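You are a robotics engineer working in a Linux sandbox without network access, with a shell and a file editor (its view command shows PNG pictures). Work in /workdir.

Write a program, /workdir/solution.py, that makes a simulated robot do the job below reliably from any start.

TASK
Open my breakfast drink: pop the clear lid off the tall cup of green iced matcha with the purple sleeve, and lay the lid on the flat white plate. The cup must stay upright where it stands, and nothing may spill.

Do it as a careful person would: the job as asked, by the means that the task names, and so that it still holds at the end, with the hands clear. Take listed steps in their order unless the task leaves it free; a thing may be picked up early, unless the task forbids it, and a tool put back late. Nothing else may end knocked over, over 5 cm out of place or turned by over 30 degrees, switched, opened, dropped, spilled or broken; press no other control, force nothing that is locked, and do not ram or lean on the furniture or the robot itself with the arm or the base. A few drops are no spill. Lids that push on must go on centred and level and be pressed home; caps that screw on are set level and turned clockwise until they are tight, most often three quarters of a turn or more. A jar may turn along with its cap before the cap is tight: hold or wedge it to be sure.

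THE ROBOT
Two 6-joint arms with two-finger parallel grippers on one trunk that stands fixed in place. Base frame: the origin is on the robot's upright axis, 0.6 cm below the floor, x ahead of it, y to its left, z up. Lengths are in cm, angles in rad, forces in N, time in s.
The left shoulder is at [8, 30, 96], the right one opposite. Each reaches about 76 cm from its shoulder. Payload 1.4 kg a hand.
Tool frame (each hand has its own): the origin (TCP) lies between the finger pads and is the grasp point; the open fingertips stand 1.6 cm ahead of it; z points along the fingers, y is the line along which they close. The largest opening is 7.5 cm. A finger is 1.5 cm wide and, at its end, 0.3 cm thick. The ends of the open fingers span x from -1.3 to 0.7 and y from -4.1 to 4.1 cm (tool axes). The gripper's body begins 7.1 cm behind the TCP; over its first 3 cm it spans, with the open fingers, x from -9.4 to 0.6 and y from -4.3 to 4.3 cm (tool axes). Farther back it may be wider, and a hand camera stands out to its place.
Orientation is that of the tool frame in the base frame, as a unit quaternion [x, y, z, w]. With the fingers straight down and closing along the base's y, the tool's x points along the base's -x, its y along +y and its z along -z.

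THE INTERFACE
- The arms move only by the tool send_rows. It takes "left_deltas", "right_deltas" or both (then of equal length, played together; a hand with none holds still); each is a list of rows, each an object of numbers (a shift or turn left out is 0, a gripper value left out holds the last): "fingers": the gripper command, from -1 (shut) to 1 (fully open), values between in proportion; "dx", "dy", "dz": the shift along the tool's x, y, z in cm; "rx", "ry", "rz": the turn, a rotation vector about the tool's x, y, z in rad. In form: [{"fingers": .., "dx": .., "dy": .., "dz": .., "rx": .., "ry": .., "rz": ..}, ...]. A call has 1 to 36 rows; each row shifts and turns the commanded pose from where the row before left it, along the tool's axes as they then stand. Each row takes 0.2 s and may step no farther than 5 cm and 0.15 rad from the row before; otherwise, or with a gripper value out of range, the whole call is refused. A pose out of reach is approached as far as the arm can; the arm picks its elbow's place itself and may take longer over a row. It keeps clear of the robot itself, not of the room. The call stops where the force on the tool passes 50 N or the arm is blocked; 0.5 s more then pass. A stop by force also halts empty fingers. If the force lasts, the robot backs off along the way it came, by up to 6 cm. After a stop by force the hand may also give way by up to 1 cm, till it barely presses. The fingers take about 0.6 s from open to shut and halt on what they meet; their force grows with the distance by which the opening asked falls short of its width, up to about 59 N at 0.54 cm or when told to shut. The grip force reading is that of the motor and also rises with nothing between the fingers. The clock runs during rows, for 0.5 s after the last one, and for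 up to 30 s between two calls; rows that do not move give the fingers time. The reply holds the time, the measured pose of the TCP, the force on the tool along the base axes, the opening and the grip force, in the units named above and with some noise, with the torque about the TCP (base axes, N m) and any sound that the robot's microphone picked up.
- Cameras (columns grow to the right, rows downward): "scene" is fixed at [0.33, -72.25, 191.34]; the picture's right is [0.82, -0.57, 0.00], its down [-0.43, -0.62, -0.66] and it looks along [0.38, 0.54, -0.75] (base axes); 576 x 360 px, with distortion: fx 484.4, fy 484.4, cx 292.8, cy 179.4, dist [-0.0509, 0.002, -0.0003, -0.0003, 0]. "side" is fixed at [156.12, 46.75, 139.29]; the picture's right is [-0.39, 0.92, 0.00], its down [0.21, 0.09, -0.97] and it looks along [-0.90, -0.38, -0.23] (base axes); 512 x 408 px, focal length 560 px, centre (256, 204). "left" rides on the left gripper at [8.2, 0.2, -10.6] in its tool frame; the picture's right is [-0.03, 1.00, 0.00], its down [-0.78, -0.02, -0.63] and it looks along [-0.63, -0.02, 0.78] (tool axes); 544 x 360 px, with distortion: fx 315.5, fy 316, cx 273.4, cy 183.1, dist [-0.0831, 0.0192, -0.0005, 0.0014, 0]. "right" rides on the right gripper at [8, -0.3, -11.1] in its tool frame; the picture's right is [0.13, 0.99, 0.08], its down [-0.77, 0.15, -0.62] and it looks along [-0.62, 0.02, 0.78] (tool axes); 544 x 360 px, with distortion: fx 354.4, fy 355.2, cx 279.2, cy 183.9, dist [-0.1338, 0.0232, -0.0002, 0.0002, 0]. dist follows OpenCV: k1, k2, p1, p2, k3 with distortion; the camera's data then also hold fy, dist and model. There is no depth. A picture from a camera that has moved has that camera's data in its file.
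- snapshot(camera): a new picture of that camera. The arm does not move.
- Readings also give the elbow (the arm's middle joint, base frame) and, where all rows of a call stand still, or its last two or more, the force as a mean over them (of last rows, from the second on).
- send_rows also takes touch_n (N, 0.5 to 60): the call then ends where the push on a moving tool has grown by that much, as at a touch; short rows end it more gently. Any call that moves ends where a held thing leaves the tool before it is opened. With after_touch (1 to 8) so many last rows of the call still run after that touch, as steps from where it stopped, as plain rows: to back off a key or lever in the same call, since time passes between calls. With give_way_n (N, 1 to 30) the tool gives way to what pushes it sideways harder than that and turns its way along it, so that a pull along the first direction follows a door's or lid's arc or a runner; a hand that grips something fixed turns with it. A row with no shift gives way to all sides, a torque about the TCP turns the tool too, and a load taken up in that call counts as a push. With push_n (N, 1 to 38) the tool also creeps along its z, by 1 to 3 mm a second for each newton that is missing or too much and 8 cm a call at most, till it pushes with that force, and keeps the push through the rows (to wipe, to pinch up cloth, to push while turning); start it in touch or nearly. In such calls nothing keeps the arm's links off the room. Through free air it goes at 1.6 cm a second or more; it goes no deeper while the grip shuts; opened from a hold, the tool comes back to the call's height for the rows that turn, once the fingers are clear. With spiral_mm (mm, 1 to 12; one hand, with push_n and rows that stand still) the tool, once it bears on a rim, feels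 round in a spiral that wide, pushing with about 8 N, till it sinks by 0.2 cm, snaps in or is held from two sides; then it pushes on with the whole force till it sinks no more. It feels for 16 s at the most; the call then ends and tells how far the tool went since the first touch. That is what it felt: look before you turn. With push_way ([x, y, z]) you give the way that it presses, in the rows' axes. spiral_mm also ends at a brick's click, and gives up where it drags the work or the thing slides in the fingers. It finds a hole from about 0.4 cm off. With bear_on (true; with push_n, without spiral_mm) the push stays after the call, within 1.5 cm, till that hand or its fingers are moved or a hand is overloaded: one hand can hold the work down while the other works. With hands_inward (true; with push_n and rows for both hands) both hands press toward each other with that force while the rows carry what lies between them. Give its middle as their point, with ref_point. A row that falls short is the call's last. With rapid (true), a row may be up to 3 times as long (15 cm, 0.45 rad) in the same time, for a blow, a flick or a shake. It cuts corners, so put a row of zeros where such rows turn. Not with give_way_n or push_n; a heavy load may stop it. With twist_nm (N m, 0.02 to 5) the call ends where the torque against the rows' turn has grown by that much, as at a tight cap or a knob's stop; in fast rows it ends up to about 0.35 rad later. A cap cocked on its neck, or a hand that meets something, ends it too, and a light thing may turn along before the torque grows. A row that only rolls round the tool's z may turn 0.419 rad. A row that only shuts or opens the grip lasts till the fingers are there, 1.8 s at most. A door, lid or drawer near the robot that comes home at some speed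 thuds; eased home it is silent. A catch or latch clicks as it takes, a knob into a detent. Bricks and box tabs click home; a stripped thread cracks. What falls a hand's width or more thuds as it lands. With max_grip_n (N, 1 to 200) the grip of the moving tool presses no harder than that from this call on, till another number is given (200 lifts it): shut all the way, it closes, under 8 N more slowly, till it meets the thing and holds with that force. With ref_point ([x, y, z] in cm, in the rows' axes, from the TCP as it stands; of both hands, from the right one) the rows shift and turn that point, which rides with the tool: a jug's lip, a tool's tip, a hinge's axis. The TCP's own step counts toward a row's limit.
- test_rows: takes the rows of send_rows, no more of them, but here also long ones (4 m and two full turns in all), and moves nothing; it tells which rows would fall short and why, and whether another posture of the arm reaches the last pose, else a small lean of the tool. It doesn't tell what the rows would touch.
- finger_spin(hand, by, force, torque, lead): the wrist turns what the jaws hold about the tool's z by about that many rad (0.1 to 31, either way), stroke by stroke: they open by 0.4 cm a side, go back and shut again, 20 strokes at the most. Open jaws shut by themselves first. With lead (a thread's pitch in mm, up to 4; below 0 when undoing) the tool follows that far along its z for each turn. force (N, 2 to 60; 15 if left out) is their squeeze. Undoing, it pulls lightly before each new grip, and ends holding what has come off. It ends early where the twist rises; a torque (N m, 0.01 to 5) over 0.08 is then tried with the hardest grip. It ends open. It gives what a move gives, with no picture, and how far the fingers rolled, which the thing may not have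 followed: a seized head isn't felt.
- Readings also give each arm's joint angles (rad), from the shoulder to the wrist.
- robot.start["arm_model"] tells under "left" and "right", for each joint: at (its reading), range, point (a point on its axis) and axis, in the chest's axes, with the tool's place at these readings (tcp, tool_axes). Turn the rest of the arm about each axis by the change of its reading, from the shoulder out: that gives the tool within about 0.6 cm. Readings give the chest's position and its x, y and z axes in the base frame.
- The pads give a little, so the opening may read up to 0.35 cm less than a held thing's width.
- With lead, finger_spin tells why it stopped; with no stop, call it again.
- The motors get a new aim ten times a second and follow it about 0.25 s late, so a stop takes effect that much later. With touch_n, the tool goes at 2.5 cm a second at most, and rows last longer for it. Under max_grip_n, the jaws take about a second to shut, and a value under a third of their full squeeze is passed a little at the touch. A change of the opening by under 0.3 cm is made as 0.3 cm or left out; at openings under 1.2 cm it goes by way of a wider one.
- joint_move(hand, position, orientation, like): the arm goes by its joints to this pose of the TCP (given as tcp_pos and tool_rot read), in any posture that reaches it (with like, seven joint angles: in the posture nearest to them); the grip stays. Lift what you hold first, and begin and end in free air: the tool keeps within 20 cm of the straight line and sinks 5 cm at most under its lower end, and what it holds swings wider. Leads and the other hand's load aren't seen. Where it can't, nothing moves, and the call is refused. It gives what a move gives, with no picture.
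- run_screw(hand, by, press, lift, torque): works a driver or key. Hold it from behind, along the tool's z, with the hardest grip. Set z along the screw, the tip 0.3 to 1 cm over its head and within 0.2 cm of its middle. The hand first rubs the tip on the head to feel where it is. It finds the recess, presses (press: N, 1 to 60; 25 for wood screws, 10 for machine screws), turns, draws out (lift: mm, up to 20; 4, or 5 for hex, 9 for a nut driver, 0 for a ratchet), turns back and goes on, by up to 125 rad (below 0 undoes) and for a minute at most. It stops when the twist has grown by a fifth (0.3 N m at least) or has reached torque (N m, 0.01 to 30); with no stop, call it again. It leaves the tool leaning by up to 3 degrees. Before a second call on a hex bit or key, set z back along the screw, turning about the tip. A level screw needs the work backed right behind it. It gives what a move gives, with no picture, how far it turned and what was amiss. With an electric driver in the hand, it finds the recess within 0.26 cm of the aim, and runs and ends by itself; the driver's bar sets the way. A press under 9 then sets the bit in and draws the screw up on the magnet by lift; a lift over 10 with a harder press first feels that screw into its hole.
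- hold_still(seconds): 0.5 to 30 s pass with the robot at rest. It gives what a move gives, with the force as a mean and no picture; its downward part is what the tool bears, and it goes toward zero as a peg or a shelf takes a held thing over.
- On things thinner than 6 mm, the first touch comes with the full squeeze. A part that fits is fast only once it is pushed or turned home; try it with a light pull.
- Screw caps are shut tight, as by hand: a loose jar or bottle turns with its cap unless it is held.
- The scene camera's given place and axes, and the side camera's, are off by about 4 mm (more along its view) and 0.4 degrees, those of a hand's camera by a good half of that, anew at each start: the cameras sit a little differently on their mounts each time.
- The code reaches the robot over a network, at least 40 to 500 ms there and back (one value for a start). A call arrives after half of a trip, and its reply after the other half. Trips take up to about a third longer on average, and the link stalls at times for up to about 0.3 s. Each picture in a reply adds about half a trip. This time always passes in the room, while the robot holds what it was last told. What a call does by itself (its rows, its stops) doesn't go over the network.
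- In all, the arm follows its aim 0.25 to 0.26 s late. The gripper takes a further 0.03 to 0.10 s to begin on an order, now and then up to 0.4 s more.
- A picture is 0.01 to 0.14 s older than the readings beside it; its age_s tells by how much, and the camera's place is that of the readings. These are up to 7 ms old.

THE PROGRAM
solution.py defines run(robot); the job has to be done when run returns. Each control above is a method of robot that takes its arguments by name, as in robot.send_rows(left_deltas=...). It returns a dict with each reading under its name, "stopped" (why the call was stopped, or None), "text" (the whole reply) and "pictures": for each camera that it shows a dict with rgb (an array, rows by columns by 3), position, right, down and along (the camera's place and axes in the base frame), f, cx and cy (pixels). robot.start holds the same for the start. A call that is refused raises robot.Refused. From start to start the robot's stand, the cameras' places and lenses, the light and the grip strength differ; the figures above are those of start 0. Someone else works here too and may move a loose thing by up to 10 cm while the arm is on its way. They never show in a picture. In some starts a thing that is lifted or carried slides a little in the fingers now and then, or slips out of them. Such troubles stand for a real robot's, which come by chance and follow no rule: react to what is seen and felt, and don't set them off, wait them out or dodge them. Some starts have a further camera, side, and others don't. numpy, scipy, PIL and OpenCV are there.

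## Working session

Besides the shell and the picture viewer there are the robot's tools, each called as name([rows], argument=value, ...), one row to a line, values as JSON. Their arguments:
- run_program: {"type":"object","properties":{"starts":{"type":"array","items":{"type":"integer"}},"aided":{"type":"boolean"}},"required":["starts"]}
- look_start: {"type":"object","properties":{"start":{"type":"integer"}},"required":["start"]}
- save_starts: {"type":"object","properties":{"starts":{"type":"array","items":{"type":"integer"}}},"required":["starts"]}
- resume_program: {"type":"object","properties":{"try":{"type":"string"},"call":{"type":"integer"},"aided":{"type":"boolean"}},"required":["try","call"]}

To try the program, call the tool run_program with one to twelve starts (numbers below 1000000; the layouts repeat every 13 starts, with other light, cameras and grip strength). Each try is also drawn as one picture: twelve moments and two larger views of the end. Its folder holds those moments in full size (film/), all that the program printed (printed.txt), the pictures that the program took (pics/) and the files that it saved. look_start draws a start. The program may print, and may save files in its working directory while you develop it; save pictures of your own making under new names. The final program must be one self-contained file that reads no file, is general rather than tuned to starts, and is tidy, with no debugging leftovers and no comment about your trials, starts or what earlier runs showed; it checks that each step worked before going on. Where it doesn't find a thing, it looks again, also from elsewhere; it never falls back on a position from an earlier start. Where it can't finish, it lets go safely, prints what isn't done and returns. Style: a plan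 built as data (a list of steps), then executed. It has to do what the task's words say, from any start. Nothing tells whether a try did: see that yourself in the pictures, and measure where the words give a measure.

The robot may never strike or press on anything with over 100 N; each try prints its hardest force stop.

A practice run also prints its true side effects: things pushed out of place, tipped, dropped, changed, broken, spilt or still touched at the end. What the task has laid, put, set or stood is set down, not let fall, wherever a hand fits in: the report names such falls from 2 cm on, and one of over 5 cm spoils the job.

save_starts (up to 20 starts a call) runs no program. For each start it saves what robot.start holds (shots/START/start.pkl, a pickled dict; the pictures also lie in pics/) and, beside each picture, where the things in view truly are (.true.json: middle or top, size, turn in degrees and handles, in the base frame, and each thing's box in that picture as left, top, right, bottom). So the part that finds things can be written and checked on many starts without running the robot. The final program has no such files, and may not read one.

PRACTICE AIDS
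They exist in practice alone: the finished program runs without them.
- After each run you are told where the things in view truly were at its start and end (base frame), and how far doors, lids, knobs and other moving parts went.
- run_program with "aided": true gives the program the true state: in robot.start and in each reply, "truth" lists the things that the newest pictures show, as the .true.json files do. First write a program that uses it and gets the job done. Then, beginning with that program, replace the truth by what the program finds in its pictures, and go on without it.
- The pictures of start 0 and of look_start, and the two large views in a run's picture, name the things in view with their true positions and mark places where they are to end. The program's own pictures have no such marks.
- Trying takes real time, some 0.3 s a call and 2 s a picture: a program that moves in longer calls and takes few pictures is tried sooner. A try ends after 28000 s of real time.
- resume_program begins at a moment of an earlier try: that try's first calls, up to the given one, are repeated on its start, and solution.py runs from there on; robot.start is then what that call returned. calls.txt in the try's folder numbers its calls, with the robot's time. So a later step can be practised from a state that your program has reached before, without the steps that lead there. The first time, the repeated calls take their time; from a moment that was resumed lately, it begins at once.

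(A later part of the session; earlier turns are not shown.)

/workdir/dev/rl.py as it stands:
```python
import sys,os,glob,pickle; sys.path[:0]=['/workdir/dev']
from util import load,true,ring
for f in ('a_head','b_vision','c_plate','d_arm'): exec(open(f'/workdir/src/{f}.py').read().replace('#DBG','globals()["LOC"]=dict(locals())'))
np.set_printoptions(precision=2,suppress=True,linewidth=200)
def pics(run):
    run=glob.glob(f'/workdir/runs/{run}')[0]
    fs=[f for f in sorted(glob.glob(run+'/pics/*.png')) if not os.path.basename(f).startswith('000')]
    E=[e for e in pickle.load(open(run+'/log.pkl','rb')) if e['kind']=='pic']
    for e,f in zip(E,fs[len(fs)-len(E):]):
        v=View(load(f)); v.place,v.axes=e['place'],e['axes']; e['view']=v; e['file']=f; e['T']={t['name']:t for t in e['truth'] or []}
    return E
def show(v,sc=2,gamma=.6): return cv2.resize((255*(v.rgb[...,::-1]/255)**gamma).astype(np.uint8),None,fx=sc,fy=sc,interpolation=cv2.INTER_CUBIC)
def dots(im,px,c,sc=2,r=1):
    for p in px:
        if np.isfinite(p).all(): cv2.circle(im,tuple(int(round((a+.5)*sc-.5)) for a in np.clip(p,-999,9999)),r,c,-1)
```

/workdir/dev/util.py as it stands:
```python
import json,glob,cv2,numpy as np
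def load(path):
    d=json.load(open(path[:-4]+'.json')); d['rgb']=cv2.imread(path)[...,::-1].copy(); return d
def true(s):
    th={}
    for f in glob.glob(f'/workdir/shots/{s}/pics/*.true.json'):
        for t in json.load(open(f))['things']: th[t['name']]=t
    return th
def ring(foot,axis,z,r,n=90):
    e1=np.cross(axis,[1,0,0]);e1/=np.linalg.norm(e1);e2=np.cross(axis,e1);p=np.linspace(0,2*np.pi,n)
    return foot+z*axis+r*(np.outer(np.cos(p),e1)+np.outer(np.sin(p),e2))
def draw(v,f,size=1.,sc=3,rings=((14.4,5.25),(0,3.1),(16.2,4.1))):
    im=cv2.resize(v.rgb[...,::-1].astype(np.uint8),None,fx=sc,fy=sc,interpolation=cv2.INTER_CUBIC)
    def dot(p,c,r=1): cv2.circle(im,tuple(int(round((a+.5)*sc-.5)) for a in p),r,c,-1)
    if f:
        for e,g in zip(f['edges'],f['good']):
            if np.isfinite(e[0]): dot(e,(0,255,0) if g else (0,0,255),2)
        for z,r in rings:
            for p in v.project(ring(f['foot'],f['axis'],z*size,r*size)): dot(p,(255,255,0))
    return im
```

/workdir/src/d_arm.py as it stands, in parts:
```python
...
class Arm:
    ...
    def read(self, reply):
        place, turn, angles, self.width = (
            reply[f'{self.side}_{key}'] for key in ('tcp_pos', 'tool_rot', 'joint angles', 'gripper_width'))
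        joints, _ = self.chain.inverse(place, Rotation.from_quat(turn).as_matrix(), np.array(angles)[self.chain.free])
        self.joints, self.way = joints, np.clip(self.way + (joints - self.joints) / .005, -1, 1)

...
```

run_program(starts=[2008,2011,500,501,502,503,504,505,506,507,508,509], aided=true)

```text
start 2008: the program ran to its end; ended at 148 s after 81 calls; force stops 0; side effects: none; picture: runs/035_start2008/film.png
truly, at the start (base frame, cm): iced matcha cup middle [60.0, -8.0, 98.8], turned 95.0 degrees; fork middle [46.8, -22.0, 72.7], turned -175.0 degrees; fork middle [46.5, -18.1, 72.7], turned -175.0 degrees; fork middle [46.1, -14.1, 72.7], turned -175.0 degrees; spoon middle [45.5, -6.2, 72.4], turned -175.0 degrees; cutlery tray middle [45.6, -8.2, 72.8], turned 95.0 degrees; cutlery drawer middle [48.0, -4.5, 74.0], slid to 6.33 (shut 0.0, open 38.0); spoon middle [45.0, -0.8, 72.4], turned -175.0 degrees; cereal bowl middle [56.6, -51.8, 94.9], turned 113.0 degrees; spoon middle [44.6, 4.6, 72.4], turned -175.0 degrees; towel drawer middle [49.6, 52.8, 74.0], slid to 0.0 (shut 0.0, open 38.0); sip lid middle [60.0, -8.0, 106.6], turned 95.0 degrees; side plate middle [50.9, 16.3, 92.3], turned 95.0 degrees; chia pudding cup middle [71.6, -32.1, 95.0], turned 110.0 degrees; white rose middle [68.1, 42.5, 93.0], turned 107.0 degrees; pudding lid middle [71.6, -32.1, 98.6], turned 110.0 degrees
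truly, at the end (base frame, cm): iced matcha cup middle [60.1, -8.0, 98.8], turned 94.0 degrees; sip lid middle [50.0, 17.6, 92.8], turned 119.0 degrees; side plate middle [51.0, 16.3, 92.3], turned 95.0 degrees; pudding lid middle [71.6, -32.1, 98.6], turned 110.0 degrees; chia pudding cup middle [71.6, -32.1, 95.0], turned 110.0 degrees; paper straw middle [72.1, 4.3, 91.6], turned -155.0 degrees; cutlery drawer middle [48.0, -4.5, 74.0], slid to 6.33 (shut 0.0, open 38.0); cutlery tray middle [45.6, -8.2, 72.8], turned 95.0 degrees; spoon middle [45.5, -6.2, 72.4], turned -175.0 degrees; glass vase middle [86.4, -12.1, 104.1], turned 65.0 degrees; cereal bowl middle [56.6, -51.8, 94.9], turned 113.0 degrees; white rose middle [70.6, 35.6, 94.3], turned 85.0 degrees; spoon middle [45.0, -0.8, 72.4], turned -175.0 degrees; spoon middle [44.6, 4.6, 72.4], turned -175.0 degrees; clear flower sleeve middle [76.6, 37.7, 93.7], its own corners [[83.0, 25.5, 92.6], [88.1, 51.0, 95.6], [62.8, 48.9, 95.2], [72.2, 24.6, 92.7]], 88% lying open; teaspoon middle [87.4, -31.4, 92.1], turned 179.0 degrees
truly, parts that move: cutlery drawer slides from 0 (shut) to 380 (open) mm: 63.3 at the start, 63.3 to 63.3 on the way, 63.3 at the end; towel drawer slides from 0 (shut) to 380 (open) mm: 0 at the start, 0 to 0 on the way, 0 at the end
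size 0.997 res 0.5; p0.60 p0.71 size 0.993 res 0.7; gap [ 1.57  0.13 -0.23]; B2.38 c7.30 w7.25; [5.18 w0.77]; pull 9 True 10.1 0.62 6.92; p0.71 p0.56 p0.62 l0.83 Done: the lid lies on the plate and the cup stands upright.

start 2011: the program ran to its end; ended at 160 s after 90 calls; force stops 0; side effects: none; picture: runs/035_start2011/film.png
truly, at the start (base frame, cm): iced matcha cup middle [62.1, -0.2, 101.1], turned 96.0 degrees; side plate middle [52.1, 24.5, 94.4], turned 96.0 degrees; spoon middle [45.8, 11.8, 73.9], turned -174.0 degrees; spoon middle [46.4, 6.4, 73.9], turned -174.0 degrees; cereal bowl middle [64.2, -48.1, 96.6], turned 74.0 degrees; cutlery drawer middle [49.5, 3.0, 75.5], slid to 6.71 (shut 0.0, open 39.0); spoon middle [47.0, 1.1, 73.9], turned -174.0 degrees; sip lid middle [62.2, -0.2, 109.1], turned 96.0 degrees
truly, at the end (base frame, cm): iced matcha cup middle [62.3, -0.1, 101.1], turned 95.0 degrees; sip lid middle [52.6, 24.3, 94.9], turned 126.0 degrees; side plate middle [52.1, 24.5, 94.4], turned 97.0 degrees; pudding lid middle [74.8, -24.6, 100.8], turned 111.0 degrees; chia pudding cup middle [74.8, -24.6, 97.1], turned 111.0 degrees; glass vase middle [83.7, -8.7, 104.9], turned 43.0 degrees; fork middle [48.3, -10.6, 74.0], turned -173.0 degrees; fork middle [48.7, -14.4, 74.0], turned -173.0 degrees; fork middle [47.9, -6.7, 74.0], turned -173.0 degrees; cutlery drawer middle [49.5, 3.0, 75.5], slid to 6.71 (shut 0.0, open 39.0); cutlery tray middle [47.2, -0.8, 74.3], turned 96.0 degrees; cereal bowl middle [64.2, -48.1, 96.6], turned 74.0 degrees; white rose middle [71.8, 45.0, 96.0], turned 73.0 degrees; teaspoon middle [91.7, -18.9, 94.1], turned -164.0 degrees; paper straw middle [77.5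, 20.0, 93.6], turned 177.0 degrees; spoon middle [45.8, 11.8, 73.9], turned -174.0 degrees
truly, parts that move: cutlery drawer slides from 0 (shut) to 390 (open) mm: 67.1 at the start, 67.1 to 67.1 on the way, 67.1 at the end
size 1.028 res 1.4; p0.73 p0.70 size 1.025 res 0.5; gap [-0.1  -0.42 -0.  ]; B2.61 c7.30 w7.28; [5.21 w0.71]; pull 9 True 11.3 0.61 6.8; p0.71 p0.40 p0.72 l0.80 Done: the lid lies on the plate and the cup stands upright.

start 500: the program ran to its end; ended at 157 s after 96 calls; force stops 0; side effects: none; picture: runs/035_start500/film.png
truly, at the start (base frame, cm): iced matcha cup middle [60.0, -8.0, 98.8], turned 95.0 degrees; fork middle [46.8, -22.0, 72.7], turned -175.0 degrees; fork middle [46.5, -18.1, 72.7], turned -175.0 degrees; fork middle [46.1, -14.1, 72.7], turned -175.0 degrees; spoon middle [45.5, -6.2, 72.4], turned -175.0 degrees; cutlery tray middle [45.6, -8.2, 72.8], turned 95.0 degrees; cutlery drawer middle [48.0, -4.5, 74.0], slid to 6.33 (shut 0.0, open 38.0); cereal bowl middle [56.6, -51.8, 94.9], turned 113.0 degrees; spoon middle [45.0, -0.8, 72.4], turned -175.0 degrees; towel drawer middle [49.6, 52.8, 74.0], slid to 0.0 (shut 0.0, open 38.0); spoon middle [44.6, 4.6, 72.4], turned -175.0 degrees; sip lid middle [60.0, -8.0, 106.6], turned 95.0 degrees; side plate middle [50.9, 16.3, 92.3], turned 95.0 degrees; chia pudding cup middle [71.6, -32.1, 95.0], turned 110.0 degrees; white rose middle [68.1, 42.5, 93.0], turned 107.0 degrees; pudding lid middle [71.6, -32.1, 98.6], turned 110.0 degrees
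truly, at the end (base frame, cm): iced matcha cup middle [60.0, -7.9, 98.8], turned 95.0 degrees; sip lid middle [50.2, 16.9, 92.8], turned 119.0 degrees; side plate middle [51.0, 16.3, 92.3], turned 95.0 degrees; pudding lid middle [71.6, -32.1, 98.6], turned 110.0 degrees; chia pudding cup middle [71.6, -32.1, 95.0], turned 110.0 degrees; paper straw middle [72.1, 4.3, 91.6], turned -155.0 degrees; cutlery drawer middle [48.0, -4.5, 74.0], slid to 6.33 (shut 0.0, open 38.0); fork middle [46.5, -18.1, 72.7], turned -175.0 degrees; fork middle [46.1, -14.1, 72.7], turned -175.0 degrees; fork middle [46.8, -22.0, 72.7], turned -175.0 degrees; cutlery tray middle [45.6, -8.2, 72.8], turned 95.0 degrees; spoon middle [45.5, -6.2, 72.4], turned -175.0 degrees; cereal bowl middle [56.6, -51.8, 94.9], turned 113.0 degrees; glass vase middle [86.4, -12.1, 104.1], turned 65.0 degrees; spoon middle [45.0, -0.8, 72.4], turned -175.0 degrees; spoon middle [44.6, 4.6, 72.4], turned -175.0 degrees
truly, parts that move: cutlery drawer slides from 0 (shut) to 380 (open) mm: 63.3 at the start, 63.3 to 63.3 on the way, 63.3 at the end; towel drawer slides from 0 (shut) to 380 (open) mm: 0 at the start, 0 to 0 on the way, 0 at the end
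size 0.996 res 0.8; p0.34 p0.24 p0.74 p0.71 size 0.994 res 0.5; gap [ 1.12  0.34 -0.23]; B2.28 c7.16 w7.07; [5.11 w1.03]; [5.29 w0.68]; pull 10 True 12.0 0.61 6.8; p0.71 p0.45 p0.64 l0.73 Done: the lid lies on the plate and the cup stands upright.

start 501: the program ran to its end; ended at 133 s after 90 calls; force stops 0; side effects: none; picture: runs/035_start501/film.png
truly, at the start (base frame, cm): iced matcha cup middle [55.8, -17.3, 96.7], turned 85.0 degrees; side plate middle [50.9, 7.5, 90.4], turned 85.0 degrees; cereal bowl middle [54.1, -59.3, 92.5], turned 118.0 degrees; pudding lid middle [63.0, -42.4, 96.5], turned 100.0 degrees; chia pudding cup middle [63.0, -42.4, 93.0], turned 100.0 degrees; towel drawer middle [55.4, 42.8, 72.5], slid to 0.0 (shut 0.0, open 37.0); sip lid middle [55.8, -17.3, 104.3], turned 85.0 degrees; white rose middle [73.1, 23.0, 92.3], turned 51.0 degrees; white rose middle [71.8, 30.0, 91.0], turned 98.0 degrees
truly, at the end (base frame, cm): iced matcha cup middle [55.8, -17.3, 96.7], turned 86.0 degrees; sip lid middle [50.9, 7.6, 90.9], turned 107.0 degrees; side plate middle [50.9, 7.5, 90.4], turned 85.0 degrees; pudding lid middle [63.0, -42.4, 96.5], turned 100.0 degrees; glass vase middle [70.4, -19.6, 101.3], turned 49.0 degrees; chia pudding cup middle [63.0, -42.4, 93.0], turned 100.0 degrees; cutlery drawer middle [50.9, -12.5, 72.5], slid to 0.0 (shut 0.0, open 37.0); teaspoon middle [75.1, -37.0, 90.1], turned 114.0 degrees; cereal bowl middle [54.1, -59.3, 92.5], turned 118.0 degrees; paper straw middle [74.7, -7.1, 89.7], turned -176.0 degrees; white rose middle [73.1, 23.0, 92.3], turned 51.0 degrees; clear flower sleeve middle [78.7, 24.2, 91.8], its own corners [[82.9, 11.5, 90.8],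 [91.8, 35.1, 94.1], [67.4, 37.1, 92.6], [72.4, 12.3, 90.6]], 87% lying open
truly, parts that move: towel drawer slides from 0 (shut) to 370 (open) mm: 0 at the start, 0 to 0 on the way, 0 at the end; cutlery drawer slides from 0 (shut) to 370 (open) mm: 0 at the start, 0 to 0 on the way, 0 at the end
size 0.977 res 0.7; p0.40 p0.73 size 0.972 res 0.6; gap [-0.3   1.53  0.36]; B2.27 c7.08 w7.04; [5.05 w0.94]; [5.14 w0.66]; pull 10 True 12.5 0.58 6.77; p0.73 p0.49 p0.70 l0.82 Done: the lid lies on the plate and the cup stands upright.

start 502: the program ran to its end; ended at 132 s after 87 calls; force stops 0; side effects: none; picture: runs/035_start502/film.png
truly, at the start (base frame, cm): iced matcha cup middle [59.9, -9.9, 100.5], turned 94.0 degrees; side plate middle [51.0, 15.0, 93.9], turned 94.0 degrees; towel drawer middle [50.2, 52.3, 75.1], slid to 0.0 (shut 0.0, open 38.8); cereal bowl middle [63.8, -58.0, 96.1], turned 138.0 degrees; white rose middle [71.6, 34.5, 95.6], turned 65.0 degrees
truly, at the end (base frame, cm): iced matcha cup middle [59.9, -10.0, 100.5], turned 94.0 degrees; sip lid middle [50.6, 15.5, 94.4], turned 117.0 degrees; side plate middle [51.0, 15.0, 93.9], turned 94.0 degrees; glass vase middle [76.0, -15.4, 105.7], turned 65.0 degrees; pudding lid middle [71.3, -34.7, 100.3], turned 109.0 degrees; chia pudding cup middle [71.3, -34.7, 96.6], turned 109.0 degrees; paper straw middle [75.6, -1.2, 93.1], turned -127.0 degrees; cutlery drawer middle [54.2, -5.7, 75.1], slid to 0.0 (shut 0.0, open 38.8); teaspoon middle [86.5, -29.5, 93.5], turned 167.0 degrees; white rose middle [71.6, 34.5, 95.6], turned 65.0 degrees; cereal bowl middle [63.8, -58.0, 96.1], turned 138.0 degrees
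truly, parts that move: towel drawer slides from 0 (shut) to 388 (open) mm: 0 at the start, 0 to 0 on the way, 0 at the end; cutlery drawer slides from 0 (shut) to 388 (open) mm: 0 at the start, 0 to 0 on the way, 0 at the end
size 1.011 res 0.6; p0.76 p0.78 size 1.014 res 0.7; gap [-1.69  0.48  0.14]; B2.45 c7.30 w7.24; [5.21 w1.01]; [5.31 w0.63]; pull 9 True 11.3 0.63 6.96; p0.78 p0.37 p0.76 l0.82 Done: the lid lies on the plate and the cup stands upright.

start 503: the program ran to its end; ended at 124 s after 93 calls; force stops 0; side effects: none; picture: runs/035_start503/film.png
truly, at the start (base frame, cm): iced matcha cup middle [62.1, -0.2, 101.1], turned 96.0 degrees; side plate middle [52.1, 24.5, 94.4], turned 96.0 degrees; spoon middle [45.8, 11.8, 73.9], turned -174.0 degrees; spoon middle [46.4, 6.4, 73.9], turned -174.0 degrees; cereal bowl middle [64.2, -48.1, 96.6], turned 74.0 degrees; cutlery drawer middle [49.5, 3.0, 75.5], slid to 6.71 (shut 0.0, open 39.0); spoon middle [47.0, 1.1, 73.9], turned -174.0 degrees; sip lid middle [62.2, -0.2, 109.1], turned 96.0 degrees
truly, at the end (base frame, cm): iced matcha cup middle [62.1, -0.1, 101.1], turned 97.0 degrees; sip lid middle [52.3, 24.7, 94.9], turned 130.0 degrees; side plate middle [52.1, 24.5, 94.4], turned 97.0 degrees; pudding lid middle [74.8, -24.6, 100.8], turned 111.0 degrees; chia pudding cup middle [74.8, -24.6, 97.1], turned 111.0 degrees; glass vase middle [83.7, -8.7, 104.9], turned 43.0 degrees; fork middle [48.3, -10.6, 74.0], turned -173.0 degrees; fork middle [48.7, -14.4, 74.0], turned -173.0 degrees; cutlery drawer middle [49.5, 3.0, 75.5], slid to 6.71 (shut 0.0, open 39.0); fork middle [47.9, -6.7, 74.0], turned -173.0 degrees; cutlery tray middle [47.2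, -0.8, 74.3], turned 96.0 degrees; spoon middle [47.0, 1.1, 73.9], turned -174.0 degrees; teaspoon middle [91.7, -18.9, 94.1], turned -164.0 degrees; cereal bowl middle [64.2, -48.1, 96.6], turned 74.0 degrees; spoon middle [46.4, 6.4, 73.9], turned -174.0 degrees; paper straw middle [77.5, 20.0, 93.6], turned 177.0 degrees
truly, parts that move: cutlery drawer slides from 0 (shut) to 390 (open) mm: 67.1 at the start, 67.1 to 67.1 on the way, 67.1 at the end; towel drawer slides from 0 (shut) to 390 (open) mm: 0 at the start, 0 to 0 on the way, 0 at the end
size 1.024 res 0.7; p0.75 p0.71 size 1.017 res 0.8; gap [-0.12 -0.78  0.27]; B2.37 c7.30 w7.1; [5.25 w0.89]; [5.25 w0.78]; pull 9 True 11.6 0.67 6.77; p0.74 p0.48 p0.74 l0.76 Done: the lid lies on the plate and the cup stands upright.

start 504: the program ran to its end; ended at 132 s after 93 calls; force stops 0; side effects: none; picture: runs/035_start504/film.png
truly, at the start (base frame, cm): iced matcha cup middle [56.6, -17.7, 101.1], turned 83.0 degrees; cereal bowl middle [47.9, -65.5, 96.8], turned 115.0 degrees; side plate middle [52.5, 8.6, 94.4], turned 83.0 degrees; pudding lid middle [63.3, -44.3, 100.9], turned 98.0 degrees; chia pudding cup middle [63.3, -44.3, 97.2], turned 98.0 degrees; towel drawer middle [58.6, 45.5, 75.7], slid to 0.0 (shut 0.0, open 38.9); sip lid middle [56.6, -17.7, 109.1], turned 83.0 degrees
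truly, at the end (base frame, cm): iced matcha cup middle [56.7, -17.7, 101.1], turned 83.0 degrees; sip lid middle [52.5, 9.1, 95.0], turned 113.0 degrees; side plate middle [52.5, 8.6, 94.4], turned 83.0 degrees; pudding lid middle [63.3, -44.3, 100.9], turned 98.0 degrees; glass vase middle [72.7, -22.9, 105.5], turned 117.0 degrees; chia pudding cup middle [63.3, -44.3, 97.2], turned 98.0 degrees; cutlery drawer middle [51.8, -12.5, 75.7], slid to 0.0 (shut 0.0, open 38.9); paper straw middle [73.2, -2.9, 93.7], turned -156.0 degrees; teaspoon middle [79.8, -43.7, 94.2], turned 153.0 degrees; white rose middle [76.4, 24.0, 96.2], turned 61.0 degrees; cereal bowl middle [47.9, -65.5, 96.8], turned 115.0 degrees
truly, parts that move: towel drawer slides from 0 (shut) to 389 (open) mm: 0 at the start, 0 to 0 on the way, 0 at the end; cutlery drawer slides from 0 (shut) to 389 (open) mm: 0 at the start, 0 to 0 on the way, 0 at the end
size 1.005 res 0.5; p0.78 p0.74 size 1.010 res 0.6; gap [-3.42 -0.8   0.3 ]; B2.29 c7.28 w7.12; [5.24 w1.23]; [5.49 w0.65]; pull 10 True 12.5 0.62 6.73; p0.75 p0.47 p0.72 l0.82 Done: the lid lies on the plate and the cup stands upright.

start 505: the program ran to its end; ended at 126 s after 88 calls; force stops 0; side effects: none; picture: runs/035_start505/film.png
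truly, at the start (base frame, cm): iced matcha cup middle [57.5, -15.6, 99.7], turned 86.0 degrees; side plate middle [52.2, 9.8, 93.3], turned 86.0 degrees; cereal bowl middle [51.3, -61.5, 95.7], turned 104.0 degrees; fork middle [43.3, -26.6, 73.5], turned 176.0 degrees; towel drawer middle [56.2, 46.1, 74.9], slid to 0.0 (shut 0.0, open 38.0); pudding lid middle [65.4, -41.1, 99.5], turned 101.0 degrees; fork middle [43.6, -22.9, 73.5], turned 176.0 degrees; chia pudding cup middle [65.4, -41.1, 95.9], turned 101.0 degrees; white rose middle [74.1, 26.0, 95.2], turned 66.0 degrees; fork middle [43.8, -19.2, 73.5], turned 176.0 degrees
truly, at the end (base frame, cm): iced matcha cup middle [57.5, -15.6, 99.7], turned 85.0 degrees; sip lid middle [51.8, 10.8, 93.8], turned 113.0 degrees; side plate middle [52.2, 9.8, 93.3], turned 86.0 degrees; glass vase middle [70.8, -24.2, 104.6], turned 66.0 degrees; pudding lid middle [65.4, -41.1, 99.5], turned 101.0 degrees; chia pudding cup middle [65.4, -41.1, 95.9], turned 101.0 degrees; fork middle [43.6, -22.9, 73.5], turned 176.0 degrees; fork middle [43.3, -26.6, 73.5], turned 176.0 degrees; fork middle [43.8, -19.2, 73.5], turned 176.0 degrees; cutlery drawer middle [47.1, -10.4, 74.9], slid to 5.45 (shut 0.0, open 38.0); cutlery tray middle [44.2, -13.7, 73.7], turned 86.0 degrees; spoon middle [44.3, -11.9, 73.3], turned 176.0 degrees; paper straw middle [74.8, -5.9, 92.5], turned -165.0 degrees; spoon middle [44.6, -6.8, 73.3], turned 176.0 degrees; cereal bowl middle [51.3, -61.5, 95.7], turned 104.0 degrees; teaspoon middle [80.8, -40.8, 92.9], turned 174.0 degrees
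truly, parts that move: towel drawer slides from 0 (shut) to 380 (open) mm: 0 at the start, 0 to 0 on the way, 0 at the end; cutlery drawer slides from 0 (shut) to 380 (open) mm: 54.5 at the start, 54.5 to 54.5 on the way, 54.5 at the end
size 1.001 res 0.4; p0.79 p0.73 size 1.000 res 1.1; gap [0.22 0.17 0.07]; B2.29 c7.23 w7.16; [5.13 w0.86]; pull 9 True 11.2 0.66 6.9; p0.74 p0.61 p0.67 l0.82 Done: the lid lies on the plate and the cup stands upright.

start 506: the program ran to its end; ended at 141 s after 95 calls; force stops 0; side effects: none; picture: runs/035_start506/film.png
truly, at the start (base frame, cm): iced matcha cup middle [58.0, -15.4, 101.1], turned 87.0 degrees; side plate middle [52.1, 10.5, 94.5], turned 87.0 degrees; cereal bowl middle [50.8, -61.9, 97.0], turned 131.0 degrees; fork middle [44.0, -27.6, 74.3], turned 177.0 degrees; towel drawer middle [55.7, 47.6, 75.8], slid to 0.0 (shut 0.0, open 38.8); fork middle [44.2, -23.6, 74.3], turned 177.0 degrees; pudding lid middle [66.4, -41.3, 100.9], turned 102.0 degrees; chia pudding cup middle [66.4, -41.3, 97.2], turned 102.0 degrees; fork middle [44.4, -19.6, 74.3], turned 177.0 degrees; spoon middle [45.4, -0.8, 74.1], turned 177.0 degrees; white rose middle [74.8, 27.3, 96.3], turned 54.0 degrees
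truly, at the end (base frame, cm): iced matcha cup middle [58.0, -15.3, 101.1], turned 87.0 degrees; sip lid middle [52.1, 11.0, 95.0], turned 114.0 degrees; side plate middle [52.1, 10.5, 94.5], turned 87.0 degrees; pudding lid middle [66.4, -41.3, 100.9], turned 102.0 degrees; chia pudding cup middle [66.4, -41.3, 97.2], turned 102.0 degrees; glass vase middle [78.2, -18.0, 104.8], turned 115.0 degrees; cutlery drawer middle [47.6, -10.3, 75.8], slid to 5.18 (shut 0.0, open 38.8); cutlery tray middle [44.7, -13.7, 74.5], turned 87.0 degrees; spoon middle [44.8, -11.7, 74.1], turned 177.0 degrees; paper straw middle [72.2, 0.5, 93.7], turned -165.0 degrees; spoon middle [45.1, -6.2, 74.1], turned 177.0 degrees; teaspoon middle [81.6, -37.0, 94.2], turned 174.0 degrees; cereal bowl middle [50.8, -61.9, 97.0], turned 131.0 degrees; spoon middle [45.4, -0.8, 74.1], turned 177.0 degrees; white rose middle [74.8, 27.3, 96.3], turned 54.0 degrees; strawberry middle [78.7, -49.4, 95.9], turned -131.0 degrees
truly, parts that move: towel drawer slides from 0 (shut) to 388 (open) mm: 0 at the start, 0 to 0 on the way, 0 at the end; cutlery drawer slides from 0 (shut) to 388 (open) mm: 51.8 at the start, 51.8 to 51.8 on the way, 51.8 at the end
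size 1.022 res 0.7; p0.77 p0.76 size 1.015 res 0.7; gap [-0.92 -0.39  0.14]; B2.65 c7.30 w7.3; [5.21 w0.91]; [5.26 w0.76]; pull 10 True 13.6 0.65 6.95; p0.76 p0.43 p0.72 l0.83 Done: the lid lies on the plate and the cup stands upright.

start 507: the program ran to its end; ended at 125 s after 87 calls; force stops 0; side effects: none; picture: runs/035_start507/film.png
truly, at the start (base frame, cm): iced matcha cup middle [62.8, -18.2, 99.5], turned 86.0 degrees; cutlery drawer middle [57.8, -13.4, 74.7], slid to 0.0 (shut 0.0, open 38.0); side plate middle [57.5, 7.2, 92.9], turned 86.0 degrees; towel drawer middle [61.7, 43.5, 74.7], slid to 0.0 (shut 0.0, open 38.0); sip lid middle [62.8, -18.2, 107.3], turned 86.0 degrees
truly, at the end (base frame, cm): iced matcha cup middle [62.9, -18.2, 99.5], turned 85.0 degrees; sip lid middle [57.1, 8.0, 93.5], turned 112.0 degrees; side plate middle [57.5, 7.2, 92.9], turned 86.0 degrees; pudding lid middle [70.6, -43.8, 99.3], turned 101.0 degrees; chia pudding cup middle [70.6, -43.8, 95.7], turned 101.0 degrees; glass vase middle [85.5, -26.3, 104.0], turned 38.0 degrees; cereal bowl middle [59.8, -58.4, 95.6], turned 82.0 degrees; cutlery drawer middle [57.8, -13.4, 74.7], slid to 0.0 (shut 0.0, open 38.0); paper straw middle [81.2, -10.4, 92.2], turned -151.0 degrees; white rose middle [79.9, 23.3, 94.9], turned 79.0 degrees; teaspoon middle [84.3, -41.9, 92.6], turned 153.0 degrees; clear flower sleeve middle [86.1, 24.7, 94.4], its own corners [[90.5, 11.8, 93.4], [99.5, 36.2, 96.2], [74.2, 37.9, 95.5], [79.8, 12.4, 93.4]], 87% lying open; white rose middle [83.7, 22.8, 95.0], turned 130.0 degrees; white rose middle [81.3, 27.3, 93.7], turned 95.0 degrees; white rose middle [78.4, 30.5, 93.7], turned 98.0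 degrees
truly, parts that move: cutlery drawer slides from 0 (shut) to 380 (open) mm: 0 at the start, 0 to 0 on the way, 0 at the end; towel drawer slides from 0 (shut) to 380 (open) mm: 0 at the start, 0 to 0 on the way, 0 at the end
size 0.998 res 0.6; p0.80 p0.78 size 0.997 res 0.9; gap [ 2.91  0.75 -0.29]; B2.29 c7.27 w7.18; [5.17 w1.2]; [5.41 w0.7]; pull 10 True 14.1 0.6 6.79; p0.76 p0.47 p0.70 l0.79 Done: the lid lies on the plate and the cup stands upright.

start 508: the program ran to its end; ended at 157 s after 93 calls; force stops 0; side effects: none; picture: runs/035_start508/film.png
truly, at the start (base frame, cm): iced matcha cup middle [59.2, -17.2, 99.9], turned 87.0 degrees; side plate middle [53.5, 8.1, 93.3], turned 87.0 degrees; cereal bowl middle [53.4, -66.5, 95.9], turned 63.0 degrees; towel drawer middle [57.0, 44.5, 75.0], slid to 0.0 (shut 0.0, open 38.0); pudding lid middle [67.5, -42.6, 99.7], turned 102.0 degrees; chia pudding cup middle [67.5, -42.6, 96.0], turned 102.0 degrees; white rose middle [75.2, 24.6, 95.3], turned 93.0 degrees
truly, at the end (base frame, cm): iced matcha cup middle [59.2, -17.2, 99.9], turned 87.0 degrees; sip lid middle [52.9, 8.8, 93.8], turned 110.0 degrees; side plate middle [53.5, 8.1, 93.3], turned 87.0 degrees; pudding lid middle [67.5, -42.6, 99.7], turned 102.0 degrees; chia pudding cup middle [67.5, -42.6, 96.0], turned 102.0 degrees; glass vase middle [77.2, -21.9, 103.9], turned 103.0 degrees; paper straw middle [69.5, -5.4, 92.6], turned -168.0 degrees; cutlery drawer middle [54.1, -12.4, 75.0], slid to 0.0 (shut 0.0, open 38.0); teaspoon middle [80.8, -37.8, 93.1], turned -173.0 degrees; white rose middle [75.2, 24.6, 95.3], turned 93.0 degrees; cereal bowl middle [53.4, -66.5, 95.9],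 turned 63.0 degrees; clear flower sleeve middle [81.5, 26.1, 94.8], its own corners [[86.3, 13.2, 93.8], [94.7, 37.7, 96.9], [69.4, 39.1, 95.7], [75.5, 13.7, 93.8]], 88% lying open
truly, parts that move: towel drawer slides from 0 (shut) to 380 (open) mm: 0 at the start, 0 to 0 on the way, 0 at the end; cutlery drawer slides from 0 (shut) to 380 (open) mm: 0 at the start, 0 to 0 on the way, 0 at the end
size 1.003 res 0.7; p0.73 p0.71 size 0.999 res 0.5; gap [ 1.87  0.28 -0.17]; B2.28 c7.20 w7.1; [5.12 w0.59]; [4.99 w0.7]; pull 9 True 11.1 0.59 6.72; p0.74 p0.35 p0.67 l0.81 Done: the lid lies on the plate and the cup stands upright.

start 509: the program ran to its end; ended at 131 s after 87 calls; force stops 0; side effects: none; picture: runs/035_start509/film.png
truly, at the start (base frame, cm): iced matcha cup middle [64.5, -21.2, 97.9], turned 84.0 degrees; fork middle [51.9, -32.6, 72.1], turned 174.0 degrees; fork middle [52.3, -28.7, 72.1], turned 174.0 degrees; fork middle [52.8, -24.8, 72.1], turned 174.0 degrees; cutlery tray middle [53.4, -18.9, 72.4], turned 84.0 degrees; towel drawer middle [66.0, 39.4, 73.5], slid to 0.0 (shut 0.0, open 37.3); side plate middle [60.4, 4.0, 91.4], turned 84.0 degrees; cutlery drawer middle [56.4, -15.8, 73.5], slid to 3.39 (shut 0.0, open 37.3); spoon middle [54.8, -6.3, 71.9], turned 174.0 degrees; sip lid middle [64.5, -21.2, 105.5], turned 84.0 degrees; white rose middle [83.2, 18.8, 93.3], turned 50.0 degrees; white rose middle [82.2, 25.9, 92.1], turned 96.0 degrees; chia pudding cup middle [71.0, -46.6, 94.1], turned 99.0 degrees; pudding lid middle [71.0, -46.6, 97.7], turned 99.0 degrees
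truly, at the end (base frame, cm): iced matcha cup middle [64.7, -21.1, 97.9], turned 82.0 degrees; sip lid middle [59.4, 4.7, 92.0], turned 105.0 degrees; side plate middle [60.4, 4.0, 91.4], turned 84.0 degrees; glass vase middle [79.1, -27.7, 102.0], turned 48.0 degrees; pudding lid middle [71.0, -46.6, 97.7], turned 99.0 degrees; chia pudding cup middle [71.0, -46.6, 94.1], turned 99.0 degrees; cutlery drawer middle [56.4, -15.8, 73.5], slid to 3.39 (shut 0.0, open 37.3); cutlery tray middle [53.4, -18.9, 72.4], turned 84.0 degrees; cereal bowl middle [60.9, -64.5, 93.7], turned 132.0 degrees; paper straw middle [85.8, -7.9, 90.8], turned -168.0 degrees; teaspoon middle [86.0, -51.1, 91.2], turned -164.0 degrees; white rose middle [83.2, 18.8, 93.3], turned 50.0 degrees; green cap middle [93.3, -12.5, 99.3], turned 44.0 degrees
truly, parts that move: towel drawer slides from 0 (shut) to 373 (open) mm: 0 at the start, 0 to 0 on the way, 0 at the end; cutlery drawer slides from 0 (shut) to 373 (open) mm: 33.9 at the start, 33.9 to 33.9 on the way, 33.9 at the end
size 0.982 res 0.4; p0.76 p0.71 size 0.979 res 0.4; gap [ 3.28  0.14 -0.33]; B2.28 c7.18 w7.08; [5.08 w0.6]; [4.96 w0.78]; pull 9 True 11.3 0.6 6.58; p0.71 p0.57 p0.61 l0.83 Done: the lid lies on the plate and the cup stands upright.
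```

```bash
cd /workdir; cat > dev/t45.py <<'EOF'
exec(open('/workdir/dev/rl.py').read())
for r in sorted(glob.glob('runs/02[012]_*')+glob.glob('runs/035*')):
    L=pickle.load(open(r+'/log.pkl','rb')); out=[]
    for e in L:
        if e['kind']=='pic' and e['where'].startswith('carry') and 'ca' in e:
            T={t['name']:t for t in e['truth']}
            if 'sip lid' in T:
                R=e['axes']@e['ca'].T; p=e['place']-R@e['cp']; out.append(((T['sip lid']['centre']-p)@R).round(1))
    W=[e['r']['left_gripper_width'] for e in L if e['kind']=='move' and e['where'].startswith('carry')]
    print(r[5:],*out[:3],min(W),max(W))
EOF
python3 dev/t45.py; for s in 500 504 507 509; do grep "release_cup" runs/035_start$s/dbg.txt | cut -c1-120 | tail -4; done
```

```text
020_start0 [ 0.4 -0.3  6.4] [ 0.8 -0.4  6.5] 0.63 0.63
020_start1 [0.6 0.5 7.4] [1.2 0.2 7.4] 0.57 0.57
020_start5 [-0.4  0.3  6.8] [-0.2  0.3  6.8] 0.59 0.59
020_start7 [ 0.8 -0.   6.3] [ 1.1 -0.2  6.5] 0.63 0.63
020_start8 [-0.2 -0.1  5.1] [-0.6  0.2  5.2] 0.6 0.6
021_start100 [0.  0.3 6.9] [0.4 0.3 6.9] 0.63 0.63
143.1 r release_cup p[59.26 -9.   96.93] e[-0.11 -0.17  0.25] pit20 F[1. 0. 0.] w7.49 g0.1 
146.7 r release_cup p[58.75 -9.56 95.84] e[-0.11  0.06 -0.21] pit23 F[-0.  0. -1.] w7.49 g0.1 
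149.1 r release_cup/withdraw p[ 56.71 -11.82  96.33] e[ 0.1 -0.  -0.4] pit23 F[ 2.  1. -1.] w7.49 g0.0 
151.1 r release_cup/withdraw p[ 52.87 -15.23 103.  ] e[-0.22  0.1  -0.91] pit24 F[-0.  2. -3.] w7.49 g0.1 
118.3 r release_cup p[ 53.63 -19.86  99.48] e[-0.08 -0.13  0.3 ] pit19 F[-3.  0.  1.] w7.49 g0.0 
121.7 r release_cup p[ 53.13 -20.36  98.46] e[ 0.01  0.12 -0.01] pit23 F[-1.  0. -1.] w7.49 g0.0 
123.9 r release_cup/withdraw p[ 51.02 -22.22  98.93] e[ 0.53  0.13 -0.03] pit23 F[5. 1. 1.] w7.49 g0.0 
125.7 r release_cup/withdraw p[ 46.79 -25.18 105.2 ] e[ 0.13  0.18 -1.06] pit23 F[ 1.  1. -5.] w7.49 g0.0 
111.0 r release_cup p[ 63.89 -19.12  98.15] e[-0.16 -0.19  0.21] pit19 F[ 0. -1.  1.] w7.49 g0.0 
114.4 r release_cup p[ 63.39 -19.73  97.28] e[-0.05 -0.1  -0.04] pit23 F[ 1.  1. -1.] w7.49 g0.1 
116.6 r release_cup/withdraw p[ 61.4  -21.6   97.71] e[ 0.41 -0.04 -0.27] pit23 F[5. 0. 1.] w7.49 g0.0 
118.4 r release_cup/withdraw p[ 57.44 -24.77 104.34] e[ 0.2  -0.05 -0.93] pit23 F[-2.  1. -4.] w7.49 g0.1 
116.5 r release_cup p[ 64.52 -22.6   96.59] e[-0.24  0.02  0.13] pit20 F[-0. -1.  1.] w7.5 g0.0 
120.0 r release_cup p[ 63.98 -23.12  95.81] e[-0.29  0.19 -0.3 ] pit23 F[-2. -0. -1.] w7.5 g0.1 
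122.3 r release_cup/withdraw p[ 61.86 -25.2   96.18] e[ 0.09 -0.02 -0.61] pit23 F[ 2.  1. -1.] w7.5 g0.1 
124.2 r release_cup/withdraw p[ 57.83 -28.16 103.02] e[-0.01  0.12 -1.04] pit23 F[ 5. -0. -1.] w7.5 g0.1 Traceback (most recent call last):
  File "/workdir/dev/t45.py", line 10, in <module>
    print(r[5:],*out[:3],min(W),max(W))
                         ~~~^^^
ValueError: min() iterable argument is empty
```

```bash
cd /workdir; sed -i 's/min(W),max(W)/min(W,default=0),max(W,default=0)/' dev/t45.py; python3 dev/t45.py | tail -n +7
```

```text
021_start101 0 0
021_start102 [-0.9  0.2  6.6] [-0.4  0.2  6.7] 0.62 0.62
021_start103 [ 0.  -0.4  5.9] [ 0.1 -0.3  6. ] 0.66 0.66
021_start104 [-0.   0.5  6.5] [0.4 0.4 6.6] 0.59 0.59
021_start105 [ 0.5 -0.1  7.3] [ 0.9 -0.3  7.2] 0.62 0.62
021_start106 [-0.2  0.8  7.7] [0.6 0.5 7.7] 0.57 0.57
021_start107 [0.2 0.1 6.4] [0.6 0.2 6.5] 0.64 0.64
021_start108 [0.1 0.3 6.9] [0.4 0.4 6.8] 0.61 0.61
021_start109 0 0
021_start110 [-0.4 -0.3  7. ] [-0.2 -0.2  6.9] 0.62 0.62
021_start111 [ 0.4 -0.2  6.5] [ 0.8 -0.3  6.6] 0.61 0.61
022_start101 [ 0.1 -0.4  4.4] [-0.7  0.1  4.4] 0.61 0.61
022_start106 [-0.8  0.6  7.7] [0.1 0.4 7.7] 0.57 0.57
022_start109 [ 0.1 -0.3  6.7] [ 0.3 -0.3  6.7] 0.65 0.65
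035_start2008 [-0.  -0.2  7. ] [ 0.5 -0.3  6.9] 0.62 0.62
035_start2011 [-0.4  0.3  6.7] [-0.   0.3  6.8] 0.61 0.61
035_start500 [-0.4  0.2  6.9] [-0.3  0.2  7. ] 0.61 0.61
035_start501 [0.3 0.5 6.5] [0.4 0.4 6.6] 0.58 0.58
035_start502 [-0.2  0.   5.1] [-0.5  0.3  5.1] 0.63 0.63
035_start503 [-0.2 -0.4  6.7] [-0.1 -0.3  6.9] 0.67 0.67
035_start504 [-0.2 -0.4  4.3] [-0.7  0.1  4.3] 0.62 0.62
035_start505 [-0.4 -0.6  6.5] [-0.3 -0.7  6.6] 0.66 0.66
035_start506 [-0.3 -0.1  6. ] [-0.4  0.1  6. ] 0.65 0.65
035_start507 [-0.1  0.2  6.5] [0.4 0.2 6.6] 0.6 0.6
035_start508 [0.5 0.7 7.4] [0.9 0.4 7.3] 0.57 0.57
035_start509 [-0.3  0.5  7.5] [0.3 0.3 7.6] 0.6 0.6
```

```bash
cd /workdir/src; ./final; cd ..; python3 - <<'EOF'
import ast,re
s=open('solution.py').read(); t=ast.parse(s)
names={n.id for n in ast.walk(t) if isinstance(n,ast.Name) and isinstance(n.ctx,ast.Store)}|{n.name for n in ast.walk(t) if isinstance(n,(ast.FunctionDef,ast.ClassDef))}|{n.attr for n in ast.walk(t) if isinstance(n,ast.Attribute) and isinstance(n.ctx,ast.Store)}
print('used once:',[n for n in names if len(re.findall(r'\b'+n+r'\b',s))<2])
EOF
grep -n "note\|dbg\|DBG\|truth\|open(" solution.py
```

```text
  834  4824 40165 ../solution.py
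used once: ['run']
373:    def is_open(self):
762:        if not arm.is_open():
765:        if not arm.is_open():
```

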